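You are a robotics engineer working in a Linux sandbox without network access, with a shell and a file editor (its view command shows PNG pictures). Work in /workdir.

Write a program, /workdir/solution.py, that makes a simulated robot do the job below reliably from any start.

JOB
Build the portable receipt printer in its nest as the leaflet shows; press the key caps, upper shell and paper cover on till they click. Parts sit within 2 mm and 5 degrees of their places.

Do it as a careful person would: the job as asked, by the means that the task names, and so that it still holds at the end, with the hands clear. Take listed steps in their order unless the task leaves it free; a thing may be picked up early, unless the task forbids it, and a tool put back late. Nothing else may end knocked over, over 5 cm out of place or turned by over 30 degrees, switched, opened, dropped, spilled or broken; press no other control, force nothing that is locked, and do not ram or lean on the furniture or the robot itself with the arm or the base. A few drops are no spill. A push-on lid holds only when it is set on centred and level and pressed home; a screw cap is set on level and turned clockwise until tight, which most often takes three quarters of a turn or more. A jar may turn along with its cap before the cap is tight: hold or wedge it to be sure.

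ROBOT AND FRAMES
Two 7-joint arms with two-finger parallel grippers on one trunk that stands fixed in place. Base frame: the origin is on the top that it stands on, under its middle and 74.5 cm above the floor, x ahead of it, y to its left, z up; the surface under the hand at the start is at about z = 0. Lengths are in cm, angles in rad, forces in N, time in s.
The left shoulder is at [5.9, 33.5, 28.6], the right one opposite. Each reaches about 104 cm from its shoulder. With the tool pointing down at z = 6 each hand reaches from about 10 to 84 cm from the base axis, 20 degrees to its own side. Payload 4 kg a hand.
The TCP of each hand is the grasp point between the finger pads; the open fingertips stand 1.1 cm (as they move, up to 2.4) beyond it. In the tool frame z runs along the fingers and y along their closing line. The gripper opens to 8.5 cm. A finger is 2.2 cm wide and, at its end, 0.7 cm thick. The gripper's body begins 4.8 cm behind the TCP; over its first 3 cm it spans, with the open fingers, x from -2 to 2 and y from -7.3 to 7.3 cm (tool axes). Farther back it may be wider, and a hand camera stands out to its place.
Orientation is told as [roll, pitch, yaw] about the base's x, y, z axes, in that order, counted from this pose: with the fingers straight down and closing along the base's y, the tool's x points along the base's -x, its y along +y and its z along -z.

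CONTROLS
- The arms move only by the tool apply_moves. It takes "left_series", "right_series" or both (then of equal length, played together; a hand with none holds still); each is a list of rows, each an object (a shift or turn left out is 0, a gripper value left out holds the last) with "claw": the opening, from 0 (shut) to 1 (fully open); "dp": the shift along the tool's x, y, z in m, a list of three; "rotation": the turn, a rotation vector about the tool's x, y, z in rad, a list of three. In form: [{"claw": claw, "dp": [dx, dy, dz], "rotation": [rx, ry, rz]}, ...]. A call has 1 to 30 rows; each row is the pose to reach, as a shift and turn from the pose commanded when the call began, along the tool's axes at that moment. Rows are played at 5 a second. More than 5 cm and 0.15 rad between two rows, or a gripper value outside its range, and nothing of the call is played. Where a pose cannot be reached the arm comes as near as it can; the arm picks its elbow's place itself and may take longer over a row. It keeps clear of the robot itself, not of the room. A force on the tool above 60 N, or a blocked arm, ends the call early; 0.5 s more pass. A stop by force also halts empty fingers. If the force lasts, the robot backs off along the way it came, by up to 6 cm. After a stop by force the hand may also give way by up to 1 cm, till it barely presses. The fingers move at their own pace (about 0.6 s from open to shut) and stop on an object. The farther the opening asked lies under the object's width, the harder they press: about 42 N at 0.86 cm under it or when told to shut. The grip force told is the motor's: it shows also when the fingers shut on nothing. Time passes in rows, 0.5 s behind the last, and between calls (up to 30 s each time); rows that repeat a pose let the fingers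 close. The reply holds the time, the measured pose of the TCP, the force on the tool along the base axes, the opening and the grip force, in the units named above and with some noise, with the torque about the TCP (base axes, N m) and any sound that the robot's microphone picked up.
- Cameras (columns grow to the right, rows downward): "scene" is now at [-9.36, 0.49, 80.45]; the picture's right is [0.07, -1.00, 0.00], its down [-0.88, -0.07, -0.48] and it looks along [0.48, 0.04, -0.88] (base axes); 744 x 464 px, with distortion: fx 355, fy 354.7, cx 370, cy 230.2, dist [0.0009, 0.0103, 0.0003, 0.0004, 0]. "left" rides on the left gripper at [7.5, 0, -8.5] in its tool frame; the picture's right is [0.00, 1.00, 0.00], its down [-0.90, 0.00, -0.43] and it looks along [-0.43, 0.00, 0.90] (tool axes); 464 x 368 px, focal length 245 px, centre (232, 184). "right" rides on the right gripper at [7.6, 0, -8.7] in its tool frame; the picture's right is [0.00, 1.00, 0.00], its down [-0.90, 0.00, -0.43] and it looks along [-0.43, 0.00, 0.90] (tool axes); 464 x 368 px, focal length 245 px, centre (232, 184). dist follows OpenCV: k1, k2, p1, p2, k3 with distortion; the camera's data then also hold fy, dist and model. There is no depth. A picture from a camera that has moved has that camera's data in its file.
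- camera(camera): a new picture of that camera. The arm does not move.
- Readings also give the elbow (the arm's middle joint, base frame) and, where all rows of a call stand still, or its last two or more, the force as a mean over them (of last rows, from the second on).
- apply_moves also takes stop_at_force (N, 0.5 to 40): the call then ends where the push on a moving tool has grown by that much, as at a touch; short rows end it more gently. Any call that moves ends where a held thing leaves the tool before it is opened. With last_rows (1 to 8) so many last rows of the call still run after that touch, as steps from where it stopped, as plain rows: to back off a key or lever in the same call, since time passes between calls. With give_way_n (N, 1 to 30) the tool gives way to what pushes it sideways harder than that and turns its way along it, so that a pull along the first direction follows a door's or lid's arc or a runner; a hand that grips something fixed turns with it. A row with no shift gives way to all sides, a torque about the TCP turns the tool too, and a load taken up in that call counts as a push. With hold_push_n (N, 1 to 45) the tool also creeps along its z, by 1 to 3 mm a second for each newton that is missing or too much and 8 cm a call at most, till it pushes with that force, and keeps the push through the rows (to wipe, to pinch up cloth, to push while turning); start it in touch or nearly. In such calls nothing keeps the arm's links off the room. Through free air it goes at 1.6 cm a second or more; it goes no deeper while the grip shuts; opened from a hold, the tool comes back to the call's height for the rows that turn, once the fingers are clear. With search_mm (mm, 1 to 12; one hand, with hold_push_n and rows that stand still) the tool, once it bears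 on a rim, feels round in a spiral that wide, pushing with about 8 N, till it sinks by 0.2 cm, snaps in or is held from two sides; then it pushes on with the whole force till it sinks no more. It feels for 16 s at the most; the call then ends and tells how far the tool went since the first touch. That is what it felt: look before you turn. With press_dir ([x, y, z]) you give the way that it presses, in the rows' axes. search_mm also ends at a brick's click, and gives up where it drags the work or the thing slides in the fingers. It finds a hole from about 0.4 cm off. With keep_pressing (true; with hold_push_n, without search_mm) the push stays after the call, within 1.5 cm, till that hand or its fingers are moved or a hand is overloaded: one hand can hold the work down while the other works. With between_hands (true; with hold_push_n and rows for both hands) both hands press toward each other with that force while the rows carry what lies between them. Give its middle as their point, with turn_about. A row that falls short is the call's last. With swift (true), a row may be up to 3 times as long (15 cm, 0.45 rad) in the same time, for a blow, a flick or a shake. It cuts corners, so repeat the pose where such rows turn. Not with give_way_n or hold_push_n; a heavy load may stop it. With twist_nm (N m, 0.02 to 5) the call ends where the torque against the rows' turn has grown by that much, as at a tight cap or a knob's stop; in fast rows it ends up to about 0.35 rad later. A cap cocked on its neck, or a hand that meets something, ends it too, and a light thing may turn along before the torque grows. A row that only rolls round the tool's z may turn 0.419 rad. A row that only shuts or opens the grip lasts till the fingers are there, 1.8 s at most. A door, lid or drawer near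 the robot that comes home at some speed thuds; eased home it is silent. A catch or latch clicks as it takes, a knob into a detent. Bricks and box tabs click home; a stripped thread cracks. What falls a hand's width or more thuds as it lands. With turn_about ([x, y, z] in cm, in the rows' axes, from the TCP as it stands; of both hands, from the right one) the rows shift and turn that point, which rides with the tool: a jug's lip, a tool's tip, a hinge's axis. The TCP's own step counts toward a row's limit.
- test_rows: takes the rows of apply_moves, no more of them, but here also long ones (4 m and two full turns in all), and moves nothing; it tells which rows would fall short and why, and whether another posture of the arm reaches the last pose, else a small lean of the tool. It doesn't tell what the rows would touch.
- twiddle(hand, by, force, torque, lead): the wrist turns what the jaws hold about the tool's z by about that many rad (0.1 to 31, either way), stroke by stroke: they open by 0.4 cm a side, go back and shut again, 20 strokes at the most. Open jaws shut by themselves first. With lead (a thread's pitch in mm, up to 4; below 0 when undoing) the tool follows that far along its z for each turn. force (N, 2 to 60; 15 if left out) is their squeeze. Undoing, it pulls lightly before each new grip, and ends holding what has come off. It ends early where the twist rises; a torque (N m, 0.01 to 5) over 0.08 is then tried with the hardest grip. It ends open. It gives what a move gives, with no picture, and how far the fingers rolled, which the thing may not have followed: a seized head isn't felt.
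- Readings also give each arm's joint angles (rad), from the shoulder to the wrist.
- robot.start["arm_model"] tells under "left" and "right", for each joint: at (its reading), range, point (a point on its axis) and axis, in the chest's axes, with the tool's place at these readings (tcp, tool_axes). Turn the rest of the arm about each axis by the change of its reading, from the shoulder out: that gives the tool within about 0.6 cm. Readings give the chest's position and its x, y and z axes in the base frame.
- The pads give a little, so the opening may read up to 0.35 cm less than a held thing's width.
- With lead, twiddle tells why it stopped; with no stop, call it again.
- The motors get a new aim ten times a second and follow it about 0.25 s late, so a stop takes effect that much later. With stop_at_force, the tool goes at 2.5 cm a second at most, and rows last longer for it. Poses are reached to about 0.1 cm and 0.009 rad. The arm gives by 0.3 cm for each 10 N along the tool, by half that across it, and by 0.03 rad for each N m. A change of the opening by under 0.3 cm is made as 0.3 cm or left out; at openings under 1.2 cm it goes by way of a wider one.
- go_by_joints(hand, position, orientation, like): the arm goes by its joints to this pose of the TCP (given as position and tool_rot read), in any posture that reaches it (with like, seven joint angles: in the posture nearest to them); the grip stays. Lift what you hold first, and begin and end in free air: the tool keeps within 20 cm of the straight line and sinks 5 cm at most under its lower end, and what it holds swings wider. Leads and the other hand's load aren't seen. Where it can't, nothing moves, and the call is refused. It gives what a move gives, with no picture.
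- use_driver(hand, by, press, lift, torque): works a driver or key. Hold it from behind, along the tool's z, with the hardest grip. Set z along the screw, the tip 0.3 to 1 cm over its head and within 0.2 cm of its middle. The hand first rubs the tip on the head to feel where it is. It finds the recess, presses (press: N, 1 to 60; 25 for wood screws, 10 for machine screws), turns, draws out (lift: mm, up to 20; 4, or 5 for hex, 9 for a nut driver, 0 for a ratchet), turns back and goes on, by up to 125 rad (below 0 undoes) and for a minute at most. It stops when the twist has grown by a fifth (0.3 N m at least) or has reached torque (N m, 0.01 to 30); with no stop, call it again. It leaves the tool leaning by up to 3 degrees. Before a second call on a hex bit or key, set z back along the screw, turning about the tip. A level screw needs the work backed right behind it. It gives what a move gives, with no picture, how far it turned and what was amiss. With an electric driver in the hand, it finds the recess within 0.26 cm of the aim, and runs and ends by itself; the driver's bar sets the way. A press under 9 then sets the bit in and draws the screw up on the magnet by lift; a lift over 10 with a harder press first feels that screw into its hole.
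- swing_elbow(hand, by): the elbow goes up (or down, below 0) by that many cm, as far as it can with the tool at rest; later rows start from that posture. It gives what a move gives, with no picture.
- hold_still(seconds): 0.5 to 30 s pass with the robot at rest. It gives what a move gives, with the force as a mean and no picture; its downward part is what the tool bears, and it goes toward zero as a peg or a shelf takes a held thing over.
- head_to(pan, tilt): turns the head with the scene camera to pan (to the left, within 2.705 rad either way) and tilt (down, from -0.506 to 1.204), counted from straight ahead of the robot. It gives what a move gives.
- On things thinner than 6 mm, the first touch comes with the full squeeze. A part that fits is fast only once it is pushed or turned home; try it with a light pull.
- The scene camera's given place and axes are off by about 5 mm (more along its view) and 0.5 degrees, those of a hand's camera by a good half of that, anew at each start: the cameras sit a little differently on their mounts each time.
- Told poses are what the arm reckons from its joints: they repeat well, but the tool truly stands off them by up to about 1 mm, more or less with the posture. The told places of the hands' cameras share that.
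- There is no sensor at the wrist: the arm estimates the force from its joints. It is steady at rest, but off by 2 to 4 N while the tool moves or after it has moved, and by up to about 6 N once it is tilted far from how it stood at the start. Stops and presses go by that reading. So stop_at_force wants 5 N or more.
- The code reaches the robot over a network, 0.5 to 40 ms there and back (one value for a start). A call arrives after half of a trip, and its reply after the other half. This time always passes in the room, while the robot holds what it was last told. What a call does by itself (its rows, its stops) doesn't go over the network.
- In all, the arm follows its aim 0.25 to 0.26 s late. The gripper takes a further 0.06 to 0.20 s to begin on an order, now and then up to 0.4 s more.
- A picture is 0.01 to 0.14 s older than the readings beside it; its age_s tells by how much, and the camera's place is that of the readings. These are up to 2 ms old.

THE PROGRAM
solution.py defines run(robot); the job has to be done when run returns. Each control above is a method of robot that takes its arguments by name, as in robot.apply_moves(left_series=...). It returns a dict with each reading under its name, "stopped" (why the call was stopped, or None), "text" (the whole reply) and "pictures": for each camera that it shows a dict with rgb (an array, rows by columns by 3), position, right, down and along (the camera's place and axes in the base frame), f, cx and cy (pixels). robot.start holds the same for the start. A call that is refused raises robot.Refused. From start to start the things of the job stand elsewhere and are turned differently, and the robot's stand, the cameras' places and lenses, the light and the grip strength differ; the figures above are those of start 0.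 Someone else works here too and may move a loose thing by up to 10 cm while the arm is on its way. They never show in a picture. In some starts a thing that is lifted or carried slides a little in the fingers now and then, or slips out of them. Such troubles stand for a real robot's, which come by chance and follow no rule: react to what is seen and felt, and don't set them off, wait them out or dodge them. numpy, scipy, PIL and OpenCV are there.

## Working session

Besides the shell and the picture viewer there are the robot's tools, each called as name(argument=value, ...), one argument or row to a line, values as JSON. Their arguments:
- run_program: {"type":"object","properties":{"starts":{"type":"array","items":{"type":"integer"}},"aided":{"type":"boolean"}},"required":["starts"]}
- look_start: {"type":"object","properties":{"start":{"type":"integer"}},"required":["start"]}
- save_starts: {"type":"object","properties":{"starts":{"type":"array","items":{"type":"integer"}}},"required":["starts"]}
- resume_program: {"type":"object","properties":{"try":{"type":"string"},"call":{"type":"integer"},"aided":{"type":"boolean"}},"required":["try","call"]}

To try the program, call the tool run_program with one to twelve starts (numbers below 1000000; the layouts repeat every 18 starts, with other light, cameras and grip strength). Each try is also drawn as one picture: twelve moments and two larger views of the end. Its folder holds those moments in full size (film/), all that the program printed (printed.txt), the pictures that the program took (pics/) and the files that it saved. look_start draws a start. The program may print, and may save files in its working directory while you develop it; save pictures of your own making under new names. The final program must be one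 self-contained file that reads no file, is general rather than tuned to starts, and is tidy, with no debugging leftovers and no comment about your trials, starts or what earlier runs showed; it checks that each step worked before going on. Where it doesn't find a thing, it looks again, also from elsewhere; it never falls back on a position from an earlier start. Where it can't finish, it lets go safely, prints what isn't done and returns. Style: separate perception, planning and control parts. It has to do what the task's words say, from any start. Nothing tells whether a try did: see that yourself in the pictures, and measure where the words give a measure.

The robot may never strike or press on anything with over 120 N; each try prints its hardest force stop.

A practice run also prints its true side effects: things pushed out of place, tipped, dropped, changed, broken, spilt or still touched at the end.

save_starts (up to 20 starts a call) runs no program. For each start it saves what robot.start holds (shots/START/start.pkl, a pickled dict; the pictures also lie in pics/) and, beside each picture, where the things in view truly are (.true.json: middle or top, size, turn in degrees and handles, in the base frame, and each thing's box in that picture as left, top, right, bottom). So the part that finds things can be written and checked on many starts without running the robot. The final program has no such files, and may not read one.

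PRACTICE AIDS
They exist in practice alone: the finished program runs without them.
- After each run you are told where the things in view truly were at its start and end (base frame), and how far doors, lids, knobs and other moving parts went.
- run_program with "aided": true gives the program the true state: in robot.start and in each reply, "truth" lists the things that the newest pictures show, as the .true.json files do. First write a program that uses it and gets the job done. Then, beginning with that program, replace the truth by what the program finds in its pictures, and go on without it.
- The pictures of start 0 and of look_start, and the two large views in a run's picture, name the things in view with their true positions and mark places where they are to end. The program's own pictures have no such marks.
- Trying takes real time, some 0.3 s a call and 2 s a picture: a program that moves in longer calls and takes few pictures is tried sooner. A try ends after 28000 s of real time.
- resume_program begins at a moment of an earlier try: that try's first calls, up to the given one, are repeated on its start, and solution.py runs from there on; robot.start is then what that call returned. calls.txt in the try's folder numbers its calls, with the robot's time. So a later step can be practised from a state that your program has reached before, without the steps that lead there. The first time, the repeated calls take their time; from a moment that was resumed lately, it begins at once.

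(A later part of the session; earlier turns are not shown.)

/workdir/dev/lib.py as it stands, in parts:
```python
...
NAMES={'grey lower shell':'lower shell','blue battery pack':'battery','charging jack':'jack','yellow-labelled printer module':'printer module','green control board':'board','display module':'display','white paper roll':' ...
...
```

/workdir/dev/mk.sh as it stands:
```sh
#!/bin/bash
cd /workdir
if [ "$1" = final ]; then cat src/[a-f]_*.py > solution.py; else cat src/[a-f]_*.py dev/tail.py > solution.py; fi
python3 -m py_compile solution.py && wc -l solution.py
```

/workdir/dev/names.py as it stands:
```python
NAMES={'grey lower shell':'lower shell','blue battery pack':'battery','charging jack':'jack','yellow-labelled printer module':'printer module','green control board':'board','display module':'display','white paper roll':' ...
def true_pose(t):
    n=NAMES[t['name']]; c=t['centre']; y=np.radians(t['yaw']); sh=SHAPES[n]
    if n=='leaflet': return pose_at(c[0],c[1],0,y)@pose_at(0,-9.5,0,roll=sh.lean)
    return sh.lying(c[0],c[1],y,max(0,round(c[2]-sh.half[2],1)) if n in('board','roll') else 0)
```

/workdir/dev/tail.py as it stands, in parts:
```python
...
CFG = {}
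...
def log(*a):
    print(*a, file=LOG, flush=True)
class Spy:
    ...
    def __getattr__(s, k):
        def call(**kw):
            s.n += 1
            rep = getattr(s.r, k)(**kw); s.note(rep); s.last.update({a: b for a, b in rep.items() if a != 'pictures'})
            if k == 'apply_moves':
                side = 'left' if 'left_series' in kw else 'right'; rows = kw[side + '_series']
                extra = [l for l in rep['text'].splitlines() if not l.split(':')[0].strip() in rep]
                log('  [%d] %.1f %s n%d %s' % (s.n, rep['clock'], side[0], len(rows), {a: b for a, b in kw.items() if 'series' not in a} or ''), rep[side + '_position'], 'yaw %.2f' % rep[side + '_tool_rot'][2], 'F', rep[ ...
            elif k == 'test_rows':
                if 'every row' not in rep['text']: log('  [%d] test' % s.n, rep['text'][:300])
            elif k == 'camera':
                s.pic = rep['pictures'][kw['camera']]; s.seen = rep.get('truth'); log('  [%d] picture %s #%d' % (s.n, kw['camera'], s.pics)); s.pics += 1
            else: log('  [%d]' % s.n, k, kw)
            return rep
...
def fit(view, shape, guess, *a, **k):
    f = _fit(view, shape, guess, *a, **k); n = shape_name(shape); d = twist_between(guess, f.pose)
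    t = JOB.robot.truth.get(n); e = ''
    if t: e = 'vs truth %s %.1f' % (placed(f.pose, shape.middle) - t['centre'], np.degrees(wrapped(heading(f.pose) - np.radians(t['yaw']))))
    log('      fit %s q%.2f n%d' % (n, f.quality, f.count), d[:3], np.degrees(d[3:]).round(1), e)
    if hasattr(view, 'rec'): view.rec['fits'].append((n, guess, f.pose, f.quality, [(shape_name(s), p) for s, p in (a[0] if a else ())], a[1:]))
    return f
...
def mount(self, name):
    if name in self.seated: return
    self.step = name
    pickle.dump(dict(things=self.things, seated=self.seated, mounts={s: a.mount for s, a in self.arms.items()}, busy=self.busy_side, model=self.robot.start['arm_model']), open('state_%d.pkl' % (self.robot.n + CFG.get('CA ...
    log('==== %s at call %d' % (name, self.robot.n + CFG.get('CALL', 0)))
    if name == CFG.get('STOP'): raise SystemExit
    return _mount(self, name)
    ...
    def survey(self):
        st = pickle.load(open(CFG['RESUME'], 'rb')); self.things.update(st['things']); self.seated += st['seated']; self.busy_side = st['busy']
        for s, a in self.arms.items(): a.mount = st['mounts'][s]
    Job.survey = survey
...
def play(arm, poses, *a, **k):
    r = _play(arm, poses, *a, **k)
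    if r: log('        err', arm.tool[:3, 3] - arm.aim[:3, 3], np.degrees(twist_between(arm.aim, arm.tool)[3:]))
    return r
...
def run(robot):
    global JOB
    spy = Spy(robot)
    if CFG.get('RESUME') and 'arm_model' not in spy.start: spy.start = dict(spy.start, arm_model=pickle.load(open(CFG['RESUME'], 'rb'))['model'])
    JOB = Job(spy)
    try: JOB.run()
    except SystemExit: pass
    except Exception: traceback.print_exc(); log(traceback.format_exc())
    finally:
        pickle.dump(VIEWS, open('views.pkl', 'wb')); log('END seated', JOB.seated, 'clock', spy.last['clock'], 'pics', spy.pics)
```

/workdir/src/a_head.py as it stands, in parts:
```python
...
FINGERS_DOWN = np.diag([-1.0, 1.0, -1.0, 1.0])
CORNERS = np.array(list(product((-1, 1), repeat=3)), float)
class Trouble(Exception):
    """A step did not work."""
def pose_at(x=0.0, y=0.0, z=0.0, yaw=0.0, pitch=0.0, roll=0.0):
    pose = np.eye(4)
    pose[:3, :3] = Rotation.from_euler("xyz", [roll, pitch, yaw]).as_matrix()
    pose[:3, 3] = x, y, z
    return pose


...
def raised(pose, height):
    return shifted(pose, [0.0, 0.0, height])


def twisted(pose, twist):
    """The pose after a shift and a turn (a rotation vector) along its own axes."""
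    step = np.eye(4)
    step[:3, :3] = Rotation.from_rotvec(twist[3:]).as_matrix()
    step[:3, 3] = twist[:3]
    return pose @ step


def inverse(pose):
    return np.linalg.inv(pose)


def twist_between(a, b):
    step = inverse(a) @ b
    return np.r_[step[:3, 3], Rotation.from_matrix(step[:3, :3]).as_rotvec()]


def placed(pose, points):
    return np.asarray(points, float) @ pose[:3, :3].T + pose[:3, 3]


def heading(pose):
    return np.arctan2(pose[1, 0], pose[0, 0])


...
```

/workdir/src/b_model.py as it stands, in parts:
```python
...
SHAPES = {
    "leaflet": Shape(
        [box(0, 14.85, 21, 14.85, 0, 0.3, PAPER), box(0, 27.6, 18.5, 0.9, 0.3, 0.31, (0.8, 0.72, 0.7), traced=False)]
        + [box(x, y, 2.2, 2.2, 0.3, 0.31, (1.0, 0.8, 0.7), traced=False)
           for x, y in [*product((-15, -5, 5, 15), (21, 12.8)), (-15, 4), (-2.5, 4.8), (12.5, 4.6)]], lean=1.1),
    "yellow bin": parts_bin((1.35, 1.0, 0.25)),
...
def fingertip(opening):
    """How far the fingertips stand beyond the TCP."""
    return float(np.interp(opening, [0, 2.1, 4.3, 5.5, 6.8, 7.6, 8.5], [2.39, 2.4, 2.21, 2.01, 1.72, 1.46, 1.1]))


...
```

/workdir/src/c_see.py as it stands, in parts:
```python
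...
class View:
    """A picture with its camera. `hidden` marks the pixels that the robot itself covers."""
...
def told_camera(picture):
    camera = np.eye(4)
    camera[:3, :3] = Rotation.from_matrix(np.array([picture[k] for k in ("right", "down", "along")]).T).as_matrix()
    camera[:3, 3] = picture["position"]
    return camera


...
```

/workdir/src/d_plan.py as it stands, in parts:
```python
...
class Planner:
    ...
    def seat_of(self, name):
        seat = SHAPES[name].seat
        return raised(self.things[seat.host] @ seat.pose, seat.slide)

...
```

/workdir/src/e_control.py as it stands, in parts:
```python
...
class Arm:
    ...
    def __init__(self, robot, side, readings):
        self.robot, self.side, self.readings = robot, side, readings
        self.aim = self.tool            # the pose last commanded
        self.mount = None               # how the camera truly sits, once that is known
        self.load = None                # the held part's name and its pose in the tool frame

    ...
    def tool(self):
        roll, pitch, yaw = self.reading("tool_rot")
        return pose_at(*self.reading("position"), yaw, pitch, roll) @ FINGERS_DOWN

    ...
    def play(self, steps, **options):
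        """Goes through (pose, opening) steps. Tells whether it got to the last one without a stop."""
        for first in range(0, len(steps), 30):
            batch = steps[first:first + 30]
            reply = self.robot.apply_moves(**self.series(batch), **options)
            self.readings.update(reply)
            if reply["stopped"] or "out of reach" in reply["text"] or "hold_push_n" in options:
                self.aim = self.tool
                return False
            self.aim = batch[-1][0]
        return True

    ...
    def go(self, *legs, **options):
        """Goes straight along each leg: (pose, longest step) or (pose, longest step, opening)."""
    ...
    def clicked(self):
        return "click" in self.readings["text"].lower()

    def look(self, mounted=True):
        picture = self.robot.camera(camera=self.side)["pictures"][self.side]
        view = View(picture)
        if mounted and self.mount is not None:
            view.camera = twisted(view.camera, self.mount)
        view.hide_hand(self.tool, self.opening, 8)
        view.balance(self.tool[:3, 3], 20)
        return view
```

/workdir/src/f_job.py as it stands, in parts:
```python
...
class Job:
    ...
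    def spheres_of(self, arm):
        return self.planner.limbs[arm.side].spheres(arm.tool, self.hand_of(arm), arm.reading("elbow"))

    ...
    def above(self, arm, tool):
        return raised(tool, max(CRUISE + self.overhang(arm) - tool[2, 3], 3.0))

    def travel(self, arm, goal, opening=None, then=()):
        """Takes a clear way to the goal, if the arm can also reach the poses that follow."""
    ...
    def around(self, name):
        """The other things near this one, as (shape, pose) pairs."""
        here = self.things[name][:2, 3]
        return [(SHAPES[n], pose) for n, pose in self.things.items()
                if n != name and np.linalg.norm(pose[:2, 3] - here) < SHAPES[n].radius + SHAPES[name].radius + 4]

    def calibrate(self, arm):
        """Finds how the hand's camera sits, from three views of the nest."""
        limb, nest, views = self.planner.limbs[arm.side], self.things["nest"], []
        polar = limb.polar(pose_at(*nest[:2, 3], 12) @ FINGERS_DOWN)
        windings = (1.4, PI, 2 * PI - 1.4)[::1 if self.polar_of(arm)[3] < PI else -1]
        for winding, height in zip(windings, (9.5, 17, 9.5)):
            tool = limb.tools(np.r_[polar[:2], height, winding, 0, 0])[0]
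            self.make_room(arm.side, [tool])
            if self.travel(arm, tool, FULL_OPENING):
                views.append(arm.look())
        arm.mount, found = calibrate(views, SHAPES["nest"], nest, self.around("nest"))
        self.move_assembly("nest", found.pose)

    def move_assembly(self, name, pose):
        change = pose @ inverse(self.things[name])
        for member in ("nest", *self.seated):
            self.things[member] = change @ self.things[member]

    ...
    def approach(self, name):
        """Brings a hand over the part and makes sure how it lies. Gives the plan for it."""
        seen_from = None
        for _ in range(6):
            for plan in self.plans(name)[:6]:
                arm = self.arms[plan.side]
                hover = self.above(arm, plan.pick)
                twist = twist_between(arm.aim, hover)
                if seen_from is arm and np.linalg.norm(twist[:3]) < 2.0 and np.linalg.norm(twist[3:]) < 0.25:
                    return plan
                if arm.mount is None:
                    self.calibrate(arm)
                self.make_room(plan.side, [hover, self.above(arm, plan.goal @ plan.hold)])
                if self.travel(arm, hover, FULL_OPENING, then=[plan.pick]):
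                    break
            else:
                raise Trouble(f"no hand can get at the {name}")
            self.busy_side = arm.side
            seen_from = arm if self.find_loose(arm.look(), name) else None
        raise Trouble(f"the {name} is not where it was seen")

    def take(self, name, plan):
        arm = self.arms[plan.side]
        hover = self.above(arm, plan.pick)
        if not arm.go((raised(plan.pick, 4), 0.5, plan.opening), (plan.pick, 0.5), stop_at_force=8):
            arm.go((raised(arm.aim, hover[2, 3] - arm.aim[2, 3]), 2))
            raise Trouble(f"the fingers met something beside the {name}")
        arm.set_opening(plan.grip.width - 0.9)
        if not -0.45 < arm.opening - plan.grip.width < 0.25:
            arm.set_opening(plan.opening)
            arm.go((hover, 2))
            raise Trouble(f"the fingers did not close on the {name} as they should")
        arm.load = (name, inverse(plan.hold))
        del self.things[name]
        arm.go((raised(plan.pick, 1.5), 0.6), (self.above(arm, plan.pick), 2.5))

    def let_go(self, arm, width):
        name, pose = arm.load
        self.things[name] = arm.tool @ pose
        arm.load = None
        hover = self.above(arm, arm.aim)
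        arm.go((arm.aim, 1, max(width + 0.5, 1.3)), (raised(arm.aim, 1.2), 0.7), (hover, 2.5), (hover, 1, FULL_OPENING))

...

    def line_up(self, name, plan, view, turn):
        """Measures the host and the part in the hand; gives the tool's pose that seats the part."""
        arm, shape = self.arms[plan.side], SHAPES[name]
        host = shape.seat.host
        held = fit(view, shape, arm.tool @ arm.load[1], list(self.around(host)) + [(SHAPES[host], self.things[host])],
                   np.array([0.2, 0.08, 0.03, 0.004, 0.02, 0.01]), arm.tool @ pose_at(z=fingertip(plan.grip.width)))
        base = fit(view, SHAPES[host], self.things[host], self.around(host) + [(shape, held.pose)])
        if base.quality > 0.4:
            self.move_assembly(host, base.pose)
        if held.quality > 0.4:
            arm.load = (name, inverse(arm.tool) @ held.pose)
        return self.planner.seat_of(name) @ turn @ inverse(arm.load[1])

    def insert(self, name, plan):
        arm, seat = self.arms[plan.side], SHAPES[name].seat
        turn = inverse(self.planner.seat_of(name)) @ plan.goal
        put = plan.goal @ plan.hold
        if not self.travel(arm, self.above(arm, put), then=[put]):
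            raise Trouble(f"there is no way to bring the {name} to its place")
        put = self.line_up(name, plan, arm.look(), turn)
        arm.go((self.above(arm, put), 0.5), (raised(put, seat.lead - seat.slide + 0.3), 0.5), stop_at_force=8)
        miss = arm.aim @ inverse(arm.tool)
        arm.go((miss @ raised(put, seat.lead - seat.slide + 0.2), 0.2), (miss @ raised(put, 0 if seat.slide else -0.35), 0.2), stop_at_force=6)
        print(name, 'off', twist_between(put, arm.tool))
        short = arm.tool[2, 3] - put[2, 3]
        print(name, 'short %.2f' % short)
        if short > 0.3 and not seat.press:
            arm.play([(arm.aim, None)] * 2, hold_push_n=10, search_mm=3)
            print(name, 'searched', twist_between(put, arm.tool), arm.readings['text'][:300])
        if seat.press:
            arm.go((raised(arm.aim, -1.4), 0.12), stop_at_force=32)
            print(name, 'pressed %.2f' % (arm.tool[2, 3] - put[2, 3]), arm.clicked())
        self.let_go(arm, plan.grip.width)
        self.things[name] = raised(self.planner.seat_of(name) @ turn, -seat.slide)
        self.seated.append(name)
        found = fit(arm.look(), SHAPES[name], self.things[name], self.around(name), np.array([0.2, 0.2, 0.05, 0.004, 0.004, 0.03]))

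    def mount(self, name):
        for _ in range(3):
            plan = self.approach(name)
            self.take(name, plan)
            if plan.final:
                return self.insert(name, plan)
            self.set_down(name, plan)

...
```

View /tmp/m0.png

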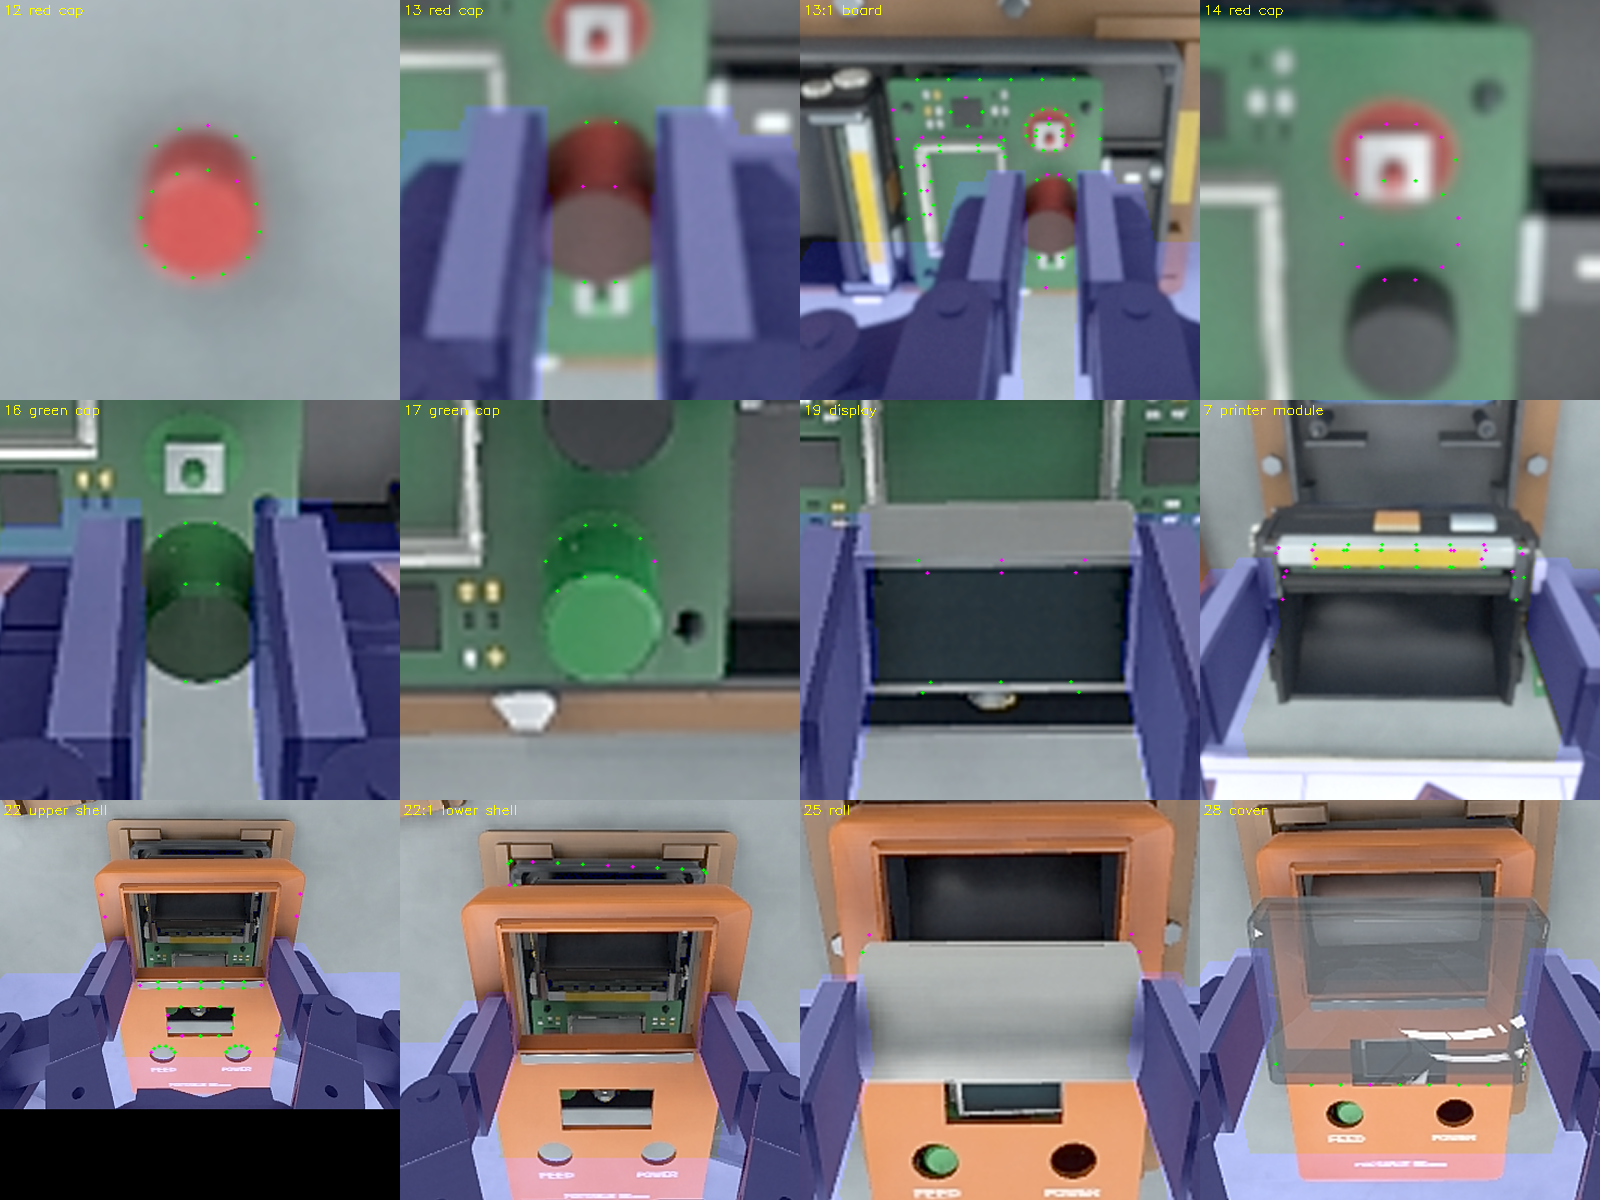

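```bash
cd /workdir; cat > /tmp/t5.py <<'E'
exec(open('/workdir/dev/lib.py').read())
v=pickle.load(open(sys.argv[1]+'/views.pkl','rb'))
for i,r in enumerate(v):
    T={NAMES[t['name']]:t for t in r['truth']}
    n=r['step']; t=T.get(n)
    s='%d %s %s tool %s yaw %.0f '%(i,r['side'][0],n,r['tool'][:3,3],np.degrees(heading(r['tool']@FINGERS_DOWN)))
    if t: s+=str((t['centre'],t['yaw'],t['tilt'],t['foot_top_z']))
    if r['load'] and t: s+=' INHAND true-believed (tool axes) %s'%(placed(inverse(r['tool']),t['centre'])-placed(r['load'][1],SHAPES[n].middle))
    print(s)
print({r['side']:r['mount'] for r in v})
E
python3 /tmp/t5.py runs/011_start1
```

```text
0 l jack tool [19.12  7.92  8.99] yaw 90 ([19.1, 7.5, 0.6], -90.0, 0, [0.0, 1.1])
1 l jack tool [26.19 10.75  9.53] yaw -1 ([25.9, 10.8, 7.1], 180.0, 0, [6.6, 7.7]) INHAND true-believed (tool axes) [-0.164  0.052  0.054]
2 l jack tool [25.96 10.96  8.96] yaw -1 ([25.7, 11.0, 1.6], 180.0, 0, [1.1, 2.2])
3 l battery tool [26.04 48.26  9.22] yaw -168 ([26.1, 48.3, 1.0], 12.0, 0, [0.0, 1.9])
4 l battery tool [29.6  10.81  9.99] yaw 90 ([29.6, 10.8, 7.4], -90.0, 1, [6.4, 8.3]) INHAND true-believed (tool axes) [0.028 0.    0.133]
5 l battery tool [29.53 11.06  8.99] yaw 89 ([29.6, 11.0, 2.0], -91.0, 0, [1.1, 3.0])
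6 l printer module tool [53.14 37.63  8.91] yaw 66 ([53.4, 38.2, 1.6], 156.0, 0, [0.0, 3.2])
7 l printer module tool [35.2  10.85 10.51] yaw -0 ([36.0, 10.9, 8.2], 89.0, 0, [6.6, 9.8]) INHAND true-believed (tool axes) [-0.286  0.052 -0.083]
8 l printer module tool [35.11 10.85  8.98] yaw 0 ([35.9, 10.9, 2.7], 90.0, 0, [1.1, 4.3])
9 l board tool [43.41 21.05  9.  ] yaw 10 ([43.4, 21.0, 1.9], -80.0, 0, [1.4, 2.5])
10 l board tool [29.57 10.81  8.95] yaw 0 ([29.5, 10.8, 8.4], -90.0, 1, [7.9, 9.0]) INHAND true-believed (tool axes) [ 0.07  -0.013 -0.01 ]
11 l board tool [29.74 10.91  8.98] yaw 1 ([29.7, 10.9, 3.6], -89.0, 0, [3.1, 4.2])
12 l red cap tool [ 24.28 -12.02   8.89] yaw -33 ([24.4, -12.0, 0.6], 125.0, 0, [0.0, 1.3])
13 l red cap tool [28.11  8.61  9.65] yaw 90 ([28.1, 8.6, 7.7], -112.0, 0, [7.1, 8.3]) INHAND true-believed (tool axes) [ 0.016  0.006 -0.371]
14 l red cap tool [28.21  8.37  9.01] yaw 90 ([24.8, -0.7, 0.7], 61.0, 90, [-0.2, 1.6])
15 r green cap tool [18.56 17.08  8.98] yaw 143 ([18.6, 17.1, 0.6], 8.0, 0, [0.0, 1.3])
16 r green cap tool [28.19 12.87  9.66] yaw 90 ([28.2, 12.8, 7.4], -45.0, 0, [6.8, 8.0]) INHAND true-believed (tool axes) [ 0.079 -0.009 -0.061]
17 r green cap tool [28.25 13.28  8.99] yaw 90 ([28.3, 13.2, 4.2], -45.0, 0, [3.6, 4.9])
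18 r display tool [44.04 10.78  8.91] yaw 162 ([44.0, 10.8, 0.6], -108.0, 0, [0.0, 1.2])
19 r display tool [30.77 11.11  9.44] yaw 180 ([30.8, 11.0, 7.3], -90.0, 0, [6.6, 7.9]) INHAND true-believed (tool axes) [ 0.035  0.11  -0.143]
20 r display tool [31.04 11.17  9.46] yaw -179 ([31.0, 11.0, 4.1], -88.0, 14, [3.3, 4.9])
21 r upper shell tool [43.34 -2.59  9.09] yaw -173 ([39.9, -2.9, 1.3], -83.0, 0, [0.0, 2.6])
22 r upper shell tool [35.39 11.18 10.37] yaw -179 ([32.1, 11.1, 7.8], -89.0, 0, [6.5, 9.1]) INHAND true-believed (tool axes) [0.209 0.058 0.124]
23 r upper shell tool [35.16 11.38  8.97] yaw 178 ([32.0, 11.2, 4.3], -92.0, 3, [2.6, 5.9])
24 r roll tool [ 29.69 -24.72   8.79] yaw 80 ([29.7, -24.7, 1.5], -10.0, 0, [0.0, 3.0])
25 r roll tool [36.48 11.25 10.85] yaw 178 ([36.3, 11.2, 8.3], 88.0, 0, [6.8, 9.8]) INHAND true-believed (tool axes) [-0.191  0.079 -0.217]
26 r roll tool [36.62 11.23 10.32] yaw 178 ([36.8, 11.1, 2.9], 90.0, 15, [1.1, 4.8])
27 r cover tool [19.4   0.23  8.78] yaw 157 ([19.5, 0.3, 0.6], -113.0, 0, [0.0, 1.2])
28 r cover tool [36.59 11.22  9.42] yaw 178 ([36.6, 11.1, 8.2], -92.0, 0, [7.6, 8.8]) INHAND true-believed (tool axes) [ 0.003  0.128 -0.236]
29 r cover tool [36.96 11.35  8.97] yaw 178 ([37.1, 11.1, 5.7], -92.0, 8, [4.7, 6.6])
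{'left': array([ 0.239, -0.011,  0.121, -0.006, -0.   , -0.001]), 'right': array([-0.143,  0.052, -0.058, -0.006,  0.002,  0.002])}
```

```bash
cd /workdir; cat > /tmp/t6.py <<'E'
exec(open('/workdir/dev/lib.py').read())
for run in ('009_start1','011_start1'):
  v=pickle.load(open(f'runs/{run}/views.pkl','rb'))
  for i,r in enumerate(v[:22]):
    M=inverse(r['tool'])@told_camera(r['pic'])
    print(i,r['side'][0],M[:3,3],np.degrees(Rotation.from_matrix(M[:3,:3]).as_euler('xyz')).round(2),r['pic'].get('age_s'),r['pic']['f'],r['pic']['cx'],r['pic']['cy'])
print(r['pic'].keys())
E
python3 /tmp/t6.py
```

```text
0 r [ 7.646  0.094 -8.63 ] [-25.51  -0.08  89.98] 0.114 245.3 232.0 184.0
1 r [ 7.717  0.001 -8.59 ] [-25.54   0.03  90.01] 0.123 245.3 232.0 184.0
2 r [ 7.588 -0.086 -8.61 ] [-25.46   0.08  89.9 ] 0.115 245.3 232.0 184.0
3 l [ 7.717 -0.15  -8.703] [-25.42  -0.02  89.93] 0.134 245.3 232.0 184.0
4 l [ 7.76   0.102 -8.729] [-25.47   0.04  89.98] 0.113 245.3 232.0 184.0
5 l [ 7.528  0.084 -8.745] [-25.58   0.01  89.93] 0.138 245.3 232.0 184.0
6 l [ 7.734 -0.134 -8.765] [-25.35  -0.11  89.94] 0.125 245.3 232.0 184.0
7 l [ 7.765  0.086 -8.774] [-25.4   -0.02  89.93] 0.107 245.3 232.0 184.0
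8 l [ 7.57   0.151 -8.76 ] [-25.47   0.02  89.91] 0.136 245.3 232.0 184.0
9 l [ 7.571  0.121 -8.74 ] [-25.53   0.06  89.98] 0.121 245.3 232.0 184.0
10 l [ 7.53   0.111 -8.755] [-25.53   0.1   89.93] 0.122 245.3 232.0 184.0
11 l [ 7.617 -0.157 -8.734] [-25.49  -0.07  89.91] 0.129 245.3 232.0 184.0
12 l [ 7.611 -0.106 -8.767] [-25.53  -0.14  90.  ] 0.131 245.3 232.0 184.0
13 l [ 7.793 -0.016 -8.736] [-25.42   0.01  89.99] 0.136 245.3 232.0 184.0
14 l [ 7.672  0.166 -8.76 ] [-25.54   0.02  89.97] 0.132 245.3 232.0 184.0
15 l [ 7.661  0.157 -8.75 ] [-25.49   0.07  89.9 ] 0.109 245.3 232.0 184.0
16 l [ 7.61   0.155 -8.721] [-25.55   0.14  89.97] 0.111 245.3 232.0 184.0
17 l [ 7.772 -0.002 -8.756] [-25.43   0.04  89.96] 0.126 245.3 232.0 184.0
18 l [ 7.803  0.001 -8.726] [-25.44  -0.05  89.92] 0.108 245.3 232.0 184.0
19 l [ 7.78  -0.054 -8.766] [-25.44  -0.11  89.93] 0.136 245.3 232.0 184.0
0 l [ 7.765 -0.024 -8.751] [-25.4   -0.02  89.93] 0.109 245.3 232.0 184.0
1 l [ 7.607 -0.156 -8.745] [-25.45  -0.08  89.9 ] 0.134 245.3 232.0 184.0
2 l [ 7.626 -0.161 -8.745] [-25.53  -0.08  89.89] 0.138 245.3 232.0 184.0
3 l [ 7.622  0.149 -8.74 ] [-25.52   0.07  89.93] 0.111 245.3 232.0 184.0
4 l [ 7.769 -0.018 -8.765] [-25.36   0.02  89.92] 0.127 245.3 232.0 184.0
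5 l [ 7.833 -0.049 -8.749] [-25.48   0.    89.89] 0.136 245.3 232.0 184.0
6 l [ 7.759 -0.069 -8.755] [-25.43   0.02  89.93] 0.131 245.3 232.0 184.0
7 l [ 7.621 -0.143 -8.737] [-25.51  -0.1   89.97] 0.122 245.3 232.0 184.0
8 l [ 7.609 -0.144 -8.752] [-25.42  -0.06  89.88] 0.118 245.3 232.0 184.0
9 l [ 7.66  -0.149 -8.759] [-25.48  -0.07  89.92] 0.126 245.3 232.0 184.0
10 l [ 7.6   -0.121 -8.741] [-25.46  -0.1   89.96] 0.11 245.3 232.0 184.0
11 l [ 7.627 -0.139 -8.751] [-25.44  -0.07  89.99] 0.131 245.3 232.0 184.0
12 l [ 7.544 -0.151 -8.753] [-25.56  -0.05  89.86] 0.117 245.3 232.0 184.0
13 l [ 7.794 -0.011 -8.723] [-25.47   0.04  89.89] 0.116 245.3 232.0 184.0
14 l [ 7.762 -0.03  -8.73 ] [-25.4    0.08  89.86] 0.128 245.3 232.0 184.0
15 r [ 7.56  -0.075 -8.635] [-25.38   0.11  89.9 ] 0.119 245.3 232.0 184.0
16 r [ 7.546 -0.015 -8.6  ] [-25.34   0.07  89.89] 0.131 245.3 232.0 184.0
17 r [ 7.557  0.009 -8.625] [-25.37  -0.01  89.91] 0.133 245.3 232.0 184.0
18 r [ 7.603 -0.079 -8.6  ] [-25.4    0.03  89.92] 0.141 245.3 232.0 184.0
19 r [ 7.652 -0.088 -8.625] [-25.53   0.1   89.87] 0.139 245.3 232.0 184.0
20 r [ 7.647 -0.087 -8.626] [-25.55   0.11  89.94] 0.125 245.3 232.0 184.0
21 r [ 7.651 -0.074 -8.585] [-25.52   0.1   89.97] 0.14 245.3 232.0 184.0
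dict_keys(['position', 'right', 'down', 'along', 'f', 'cx', 'cy', 'age_s', 'rgb'])
```

```bash
cd /workdir; python3 - <<'E'
s=open('src/e_control.py').read()
s=s.replace('''        self.aim = self.tool            # the pose last commanded
        self.mount = None               # how the camera truly sits, once that is known
''','''        self.mount = inverse(self.tool) @ told_camera(robot.start["pictures"][side])
        self.calibrated = False
''')
s=s.replace('''            if reply["stopped"] or "out of reach" in reply["text"] or "hold_push_n" in options:
                self.aim = self.tool
                return False
            self.aim = batch[-1][0]
''','''            if reply["stopped"] or "out of reach" in reply["text"]:
                return False
''')
s=s.replace("self.aim","self.tool")
s=s.replace('''    def look(self, mounted=True):
        picture = self.robot.camera(camera=self.side)["pictures"][self.side]
        view = View(picture)
        if mounted and self.mount is not None:
            view.camera = twisted(view.camera, self.mount)
''','''    def look(self):
        view = View(self.robot.camera(camera=self.side)["pictures"][self.side], self.tool @ self.mount)
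''')
open('src/e_control.py','w').write(s)
s=open('src/f_job.py').read()
s=s.replace("arm.aim","arm.tool")
s=s.replace("arm.mount, found = calibrate(views, SHAPES[\"nest\"], nest, self.around(\"nest\"))\n","twist, found = calibrate(views, SHAPES[\"nest\"], nest, self.around(\"nest\"))\n        arm.mount, arm.calibrated = twisted(arm.mount, twist), True\n        print(arm.side, twist, found.quality, found.pose[:3, 3])\n")
s=s.replace("if arm.mount is None:","if not arm.calibrated:")
a=s.index("        arm.load = (name, inverse(plan.hold))"); b=s.index("    def let_go(")
s=s[:a]+'''        off = twist_between(plan.pick, arm.tool) * [1, 0, 1, 0, 1, 0]
        arm.load = (name, inverse(twisted(plan.hold, off)))
        del self.things[name]
        arm.go((raised(arm.tool, 1.5), 0.6), (self.above(arm, arm.tool), 2.5))

'''+s[b:]
a=s.index("    def line_up("); b=s.index("    def mount(")
s=s[:a]+'''    def line_up(self, name, plan, view, turn):
        """Measures the host and the part in the hand; gives the tool's pose that seats the part."""
        arm, shape = self.arms[plan.side], SHAPES[name]
        host = shape.seat.host
        held = fit(view, shape, arm.tool @ arm.load[1], list(self.around(host)) + [(SHAPES[host], self.things[host])],
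                   np.array([0.2, 0.08, 0.03, 0.004, 0.02, 0.01]), arm.tool @ pose_at(z=fingertip(plan.grip.width)))
        base = fit(view, SHAPES[host], self.things[host], self.around(host) + [(shape, held.pose)])
        if base.quality > 0.4:
            self.move_assembly(host, base.pose)
        return self.planner.seat_of(name) @ turn @ inverse(arm.load[1])

    def insert(self, name, plan):
        arm, shape, seat = self.arms[plan.side], SHAPES[name], SHAPES[name].seat
        turn = inverse(self.planner.seat_of(name)) @ plan.goal
        put = plan.goal @ plan.hold
        ahead = placed(arm.load[1], shape.middle + CORNERS * shape.half)[:, 0].max()
        if not self.travel(arm, self.above(arm, put) @ pose_at(x=-min(1.3 * max(ahead - 1.3, 0), 6)), then=[put]):
            raise Trouble(f"there is no way to bring the {name} to its place")
        put = self.line_up(name, plan, arm.look(), turn)
        arm.go((self.above(arm, put), 3), (raised(put, seat.lead - seat.slide + 0.8), 1.5), (raised(put, seat.lead - seat.slide + 0.4), 0.25))
        arm.go((raised(put, seat.lead - seat.slide + 0.3), 0.2), (raised(put, 0 if seat.slide else -0.45), 0.2), stop_at_force=6)
        print(name, 'off', twist_between(put, arm.tool))
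        short = arm.tool[2, 3] - put[2, 3]
        if short > 0.2 + 0.2 * bool(seat.press):
            arm.play([(arm.tool, None)] * 2, hold_push_n=10, search_mm=3)
            print(name, 'searched', twist_between(put, arm.tool))
        if seat.press:
            for force in (12, 22, 34):
                arm.play([(arm.tool, None)] * 6, hold_push_n=force)
                print(name, force, 'pressed', twist_between(put, arm.tool), arm.clicked())
                if arm.clicked():
                    break
        self.let_go(arm, plan.grip.width)
        self.things[name] = raised(self.planner.seat_of(name) @ turn, -seat.slide)
        self.seated.append(name)
        found = fit(arm.look(), SHAPES[name], self.things[name], self.around(name), np.array([0.2, 0.2, 0.05, 0.004, 0.004, 0.03]))

'''+s[b:]
open('src/f_job.py','w').write(s)
s=open('dev/tail.py').read()
s=s.replace("if not l.split(':')[0].strip() in rep]","if not l.startswith(('left_', 'right_', 'clock', 'chest', 'head', 'stopped in'))]")
s=s.replace("rep['stopped'] or ''","(rep['stopped'] or '').split('; the commanded')[0].replace('the force on the tool changed by as much as was asked', 'FORCE')")
s=s.replace("if r: log('        err', arm.tool[:3, 3] - arm.aim[:3, 3], np.degrees(twist_between(arm.aim, arm.tool)[3:]))","if r: log('        err', arm.tool[:3, 3] - poses[-1][0][:3, 3], np.degrees(twist_between(poses[-1][0], arm.tool)[3:]))")
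s=s.replace("mounts={s: a.mount for","mounts={s: (a.mount, a.calibrated) for").replace("a.mount = st['mounts'][s]","a.mount, a.calibrated = st['mounts'][s]")
s=s.replace("    JOB = Job(spy)","    if CFG.get('RESUME'): spy.start = dict(spy.start, pictures=pickle.load(open('/workdir/shots/1/start.pkl', 'rb'))['pictures'])\n    JOB = Job(spy)")
open('dev/tail.py','w').write(s)
E
cat > dev/cfg.py <<'E'
TRUTH=True
E
dev/mk.sh
```

```text
1323 solution.py
```

run_program(
  starts=[12,15],
  aided=true,
)

```text
start 12: the program ran to its end; ended at 296 s after 193 calls; force stops 0; side effects: none; picture: runs/012_start12/film.png
truly, at the start (base frame, cm): grey lower shell middle [29.0, 33.4, 1.4], turned 0.0 degrees; blue battery pack middle [13.4, 8.6, 1.0], turned 111.0 degrees; charging jack middle [53.5, 33.0, 0.6], turned 65.0 degrees; yellow-labelled printer module middle [41.7, 25.6, 1.6], turned -18.0 degrees; green control board middle [41.6, 10.2, 1.9], turned -58.0 degrees; display module middle [32.4, 8.7, 0.6], turned 3.0 degrees; white paper roll middle [48.7, 6.2, 1.5], turned 128.0 degrees; green key cap middle [14.9, 1.8, 0.6], turned 132.0 degrees; red key cap middle [43.1, -10.2, 0.6], turned -2.0 degrees; orange upper shell middle [30.1, -14.6, 1.3], turned -90.0 degrees; smoked paper cover middle [43.8, -28.1, 0.6], turned -1.0 degrees; leaflet middle [62.9, -0.6, 13.3], turned -88.0 degrees; roll cradle middle [31.8, -26.0, 0.6], turned -90.0 degrees; yellow parts bin middle [65.8, 53.0, 3.8], turned -90.0 degrees
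truly, at the end (base frame, cm): grey lower shell middle [31.8, 1.0, 2.2], turned -90.0 degrees; yellow-labelled printer module middle [35.9, 1.0, 2.7], turned 90.0 degrees; green control board middle [29.6, 0.9, 3.6], turned -90.0 degrees; display module middle [30.8, 0.9, 3.9], turned -90.0 degrees; white paper roll middle [36.6, 1.0, 2.9], turned 90.0 degrees; green key cap middle [28.1, 3.1, 4.2], turned -135.0 degrees; red key cap middle [28.1, -1.3, 4.2], turned -89.0 degrees; orange upper shell middle [32.6, 0.5, 4.3], turned -87.0 degrees; smoked paper cover middle [36.5, 0.0, 6.0], turned 90.0 degrees; board rest middle [41.6, 10.1, 0.7], turned -58.0 degrees; leaflet middle [62.9, -0.6, 13.3], turned -88.0 degrees; roll cradle middle [31.8, -26.0, 0.6], turned -90.0 degrees; yellow parts bin middle [65.8, 53.0, 3.8], turned -90.0 degrees
left [ 0.12  0.05 -0.08 -0.   -0.   -0.  ] 0.7911646586345381 [31.82  0.98 -0.  ]
lower shell off [-0.01 -0.01 -0.01  0.    0.    0.  ]
jack off [ 0.04 -0.01  0.05 -0.   -0.    0.  ]
battery off [ 0.01 -0.03  0.07  0.    0.    0.  ]
printer module off [-0.01  0.03  0.06  0.   -0.   -0.  ]
board off [-0.02  0.07  0.12 -0.    0.   -0.  ]
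red cap off [ 0.   -0.05  0.27  0.    0.   -0.  ]
red cap 12 pressed [-0.03 -0.03  0.39  0.01  0.   -0.  ] False
red cap 22 pressed [-0.01 -0.04  0.4   0.01  0.   -0.  ] False
red cap 34 pressed [ 0.01 -0.03  0.51  0.01  0.01 -0.  ] False
green cap off [ 0.01  0.02  0.19 -0.    0.    0.  ]
green cap 12 pressed [-0.01  0.02  0.36 -0.   -0.    0.  ] False
green cap 22 pressed [-0.01  0.04  0.39 -0.   -0.    0.  ] False
green cap 34 pressed [-0.02  0.06  0.5  -0.   -0.01  0.  ] False
display off [-0.07  0.01  0.16  0.    0.    0.  ]
upper shell off [ 0.01  0.05 -0.32  0.   -0.01  0.  ]
upper shell 12 pressed [ 0.04  0.07 -0.07  0.   -0.01  0.  ] False
upper shell 22 pressed [ 0.04  0.07 -0.06  0.   -0.01  0.  ] False
upper shell 34 pressed [ 0.04  0.08 -0.05  0.   -0.01  0.  ] False
roll off [ 0.04 -0.03 -0.   -0.   -0.   -0.  ]
right [ 0.58  0.1  -0.51  0.   -0.02 -0.01] 0.5488721804511278 [31.73  1.32  0.11]
cover off [-0.02  0.   -0.88 -0.   -0.   -0.  ]
cover searched [ 0.33 -1.06 -0.77 -0.01 -0.    0.02]
cover 12 pressed [ 0.36 -1.05 -0.76 -0.01 -0.    0.02] False
cover 22 pressed [ 0.35 -1.01 -0.64 -0.01 -0.01  0.02] False
cover 34 pressed [ 0.34 -0.98 -0.36 -0.01 -0.01  0.02] False

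start 15: the program ran to its end; ended at 82 s after 58 calls; force stops 0; side effects: none; picture: runs/012_start15/film.png
truly, at the start (base frame, cm): grey lower shell middle [21.2, 14.3, 1.4], turned -85.0 degrees; blue battery pack middle [34.9, 16.2, 1.0], turned 137.0 degrees; charging jack middle [21.5, 24.6, 0.6], turned -168.0 degrees; yellow-labelled printer module middle [36.8, 25.9, 1.6], turned -148.0 degrees; green control board middle [47.5, 15.3, 1.9], turned -82.0 degrees; display module middle [47.7, 7.2, 0.6], turned 179.0 degrees; white paper roll middle [17.5, 2.2, 1.5], turned -26.0 degrees; green key cap middle [21.8, -28.6, 0.6], turned 96.0 degrees; red key cap middle [15.0, -16.8, 0.6], turned -3.0 degrees; orange upper shell middle [41.7, -10.4, 1.3], turned 96.0 degrees; smoked paper cover middle [46.8, -22.7, 0.6], turned 177.0 degrees; leaflet middle [63.5, 7.7, 13.3], turned -90.0 degrees; roll cradle middle [31.8, -26.0, 0.6], turned -90.0 degrees; yellow parts bin middle [65.8, 53.0, 3.8], turned -90.0 degrees
truly, at the end (base frame, cm): grey lower shell middle [31.8, 1.1, 2.2], turned -90.0 degrees; blue battery pack middle [38.3, 11.8, 1.0], turned 137.0 degrees; charging jack middle [25.8, 1.1, 1.6], turned -180.0 degrees; yellow-labelled printer module middle [36.8, 25.9, 1.6], turned -148.0 degrees; green control board middle [47.5, 15.3, 1.9], turned -82.0 degrees; display module middle [47.7, 7.2, 0.6], turned 179.0 degrees; white paper roll middle [17.5, 2.2, 1.5], turned -26.0 degrees; green key cap middle [21.8, -28.6, 0.6], turned 96.0 degrees; red key cap middle [15.0, -16.8, 0.6], turned -3.0 degrees; orange upper shell middle [41.7, -10.4, 1.3], turned 96.0 degrees; smoked paper cover middle [46.8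, -22.7, 0.6], turned 177.0 degrees; board rest middle [47.5, 15.3, 0.7], turned -82.0 degrees; leaflet middle [63.5, 7.7, 13.3], turned -90.0 degrees; roll cradle middle [31.8, -26.0, 0.6], turned -90.0 degrees
left [-0.01 -0.23 -0.45 -0.01 -0.    0.  ] 0.7450199203187251 [31.79  1.03 -0.  ]
lower shell off [ 0.   -0.06 -0.03  0.    0.   -0.  ]
right [ 0.29 -0.21 -0.35 -0.   -0.   -0.  ] 0.8161434977578476 [31.79  0.99 -0.01]
jack off [-0.03  0.04  0.02 -0.    0.    0.  ]
Traceback (most recent call last):
  File "solution.py", line 1319, in run
    try: JOB.run()
         ~~~~~~~^^
  File "solution.py", line 1219, in run
    self.mount(name)
    ~~~~~~~~~~^^^^^^
  File "solution.py", line 1287, in mount
    return _mount(self, name)
  File "solution.py", line 1208, in mount
    self.take(name, plan)
    ~~~~~~~~~^^^^^^^^^^^^
  File "solution.py", line 1276, in g
    try: return f(self, *a, **k)
                ~^^^^^^^^^^^^^^^
  File "solution.py", line 1147, in take
    raise Trouble(f"the fingers did not close on the {name} as they should")
<run_path>.Trouble: the fingers did not close on the battery as they should
```

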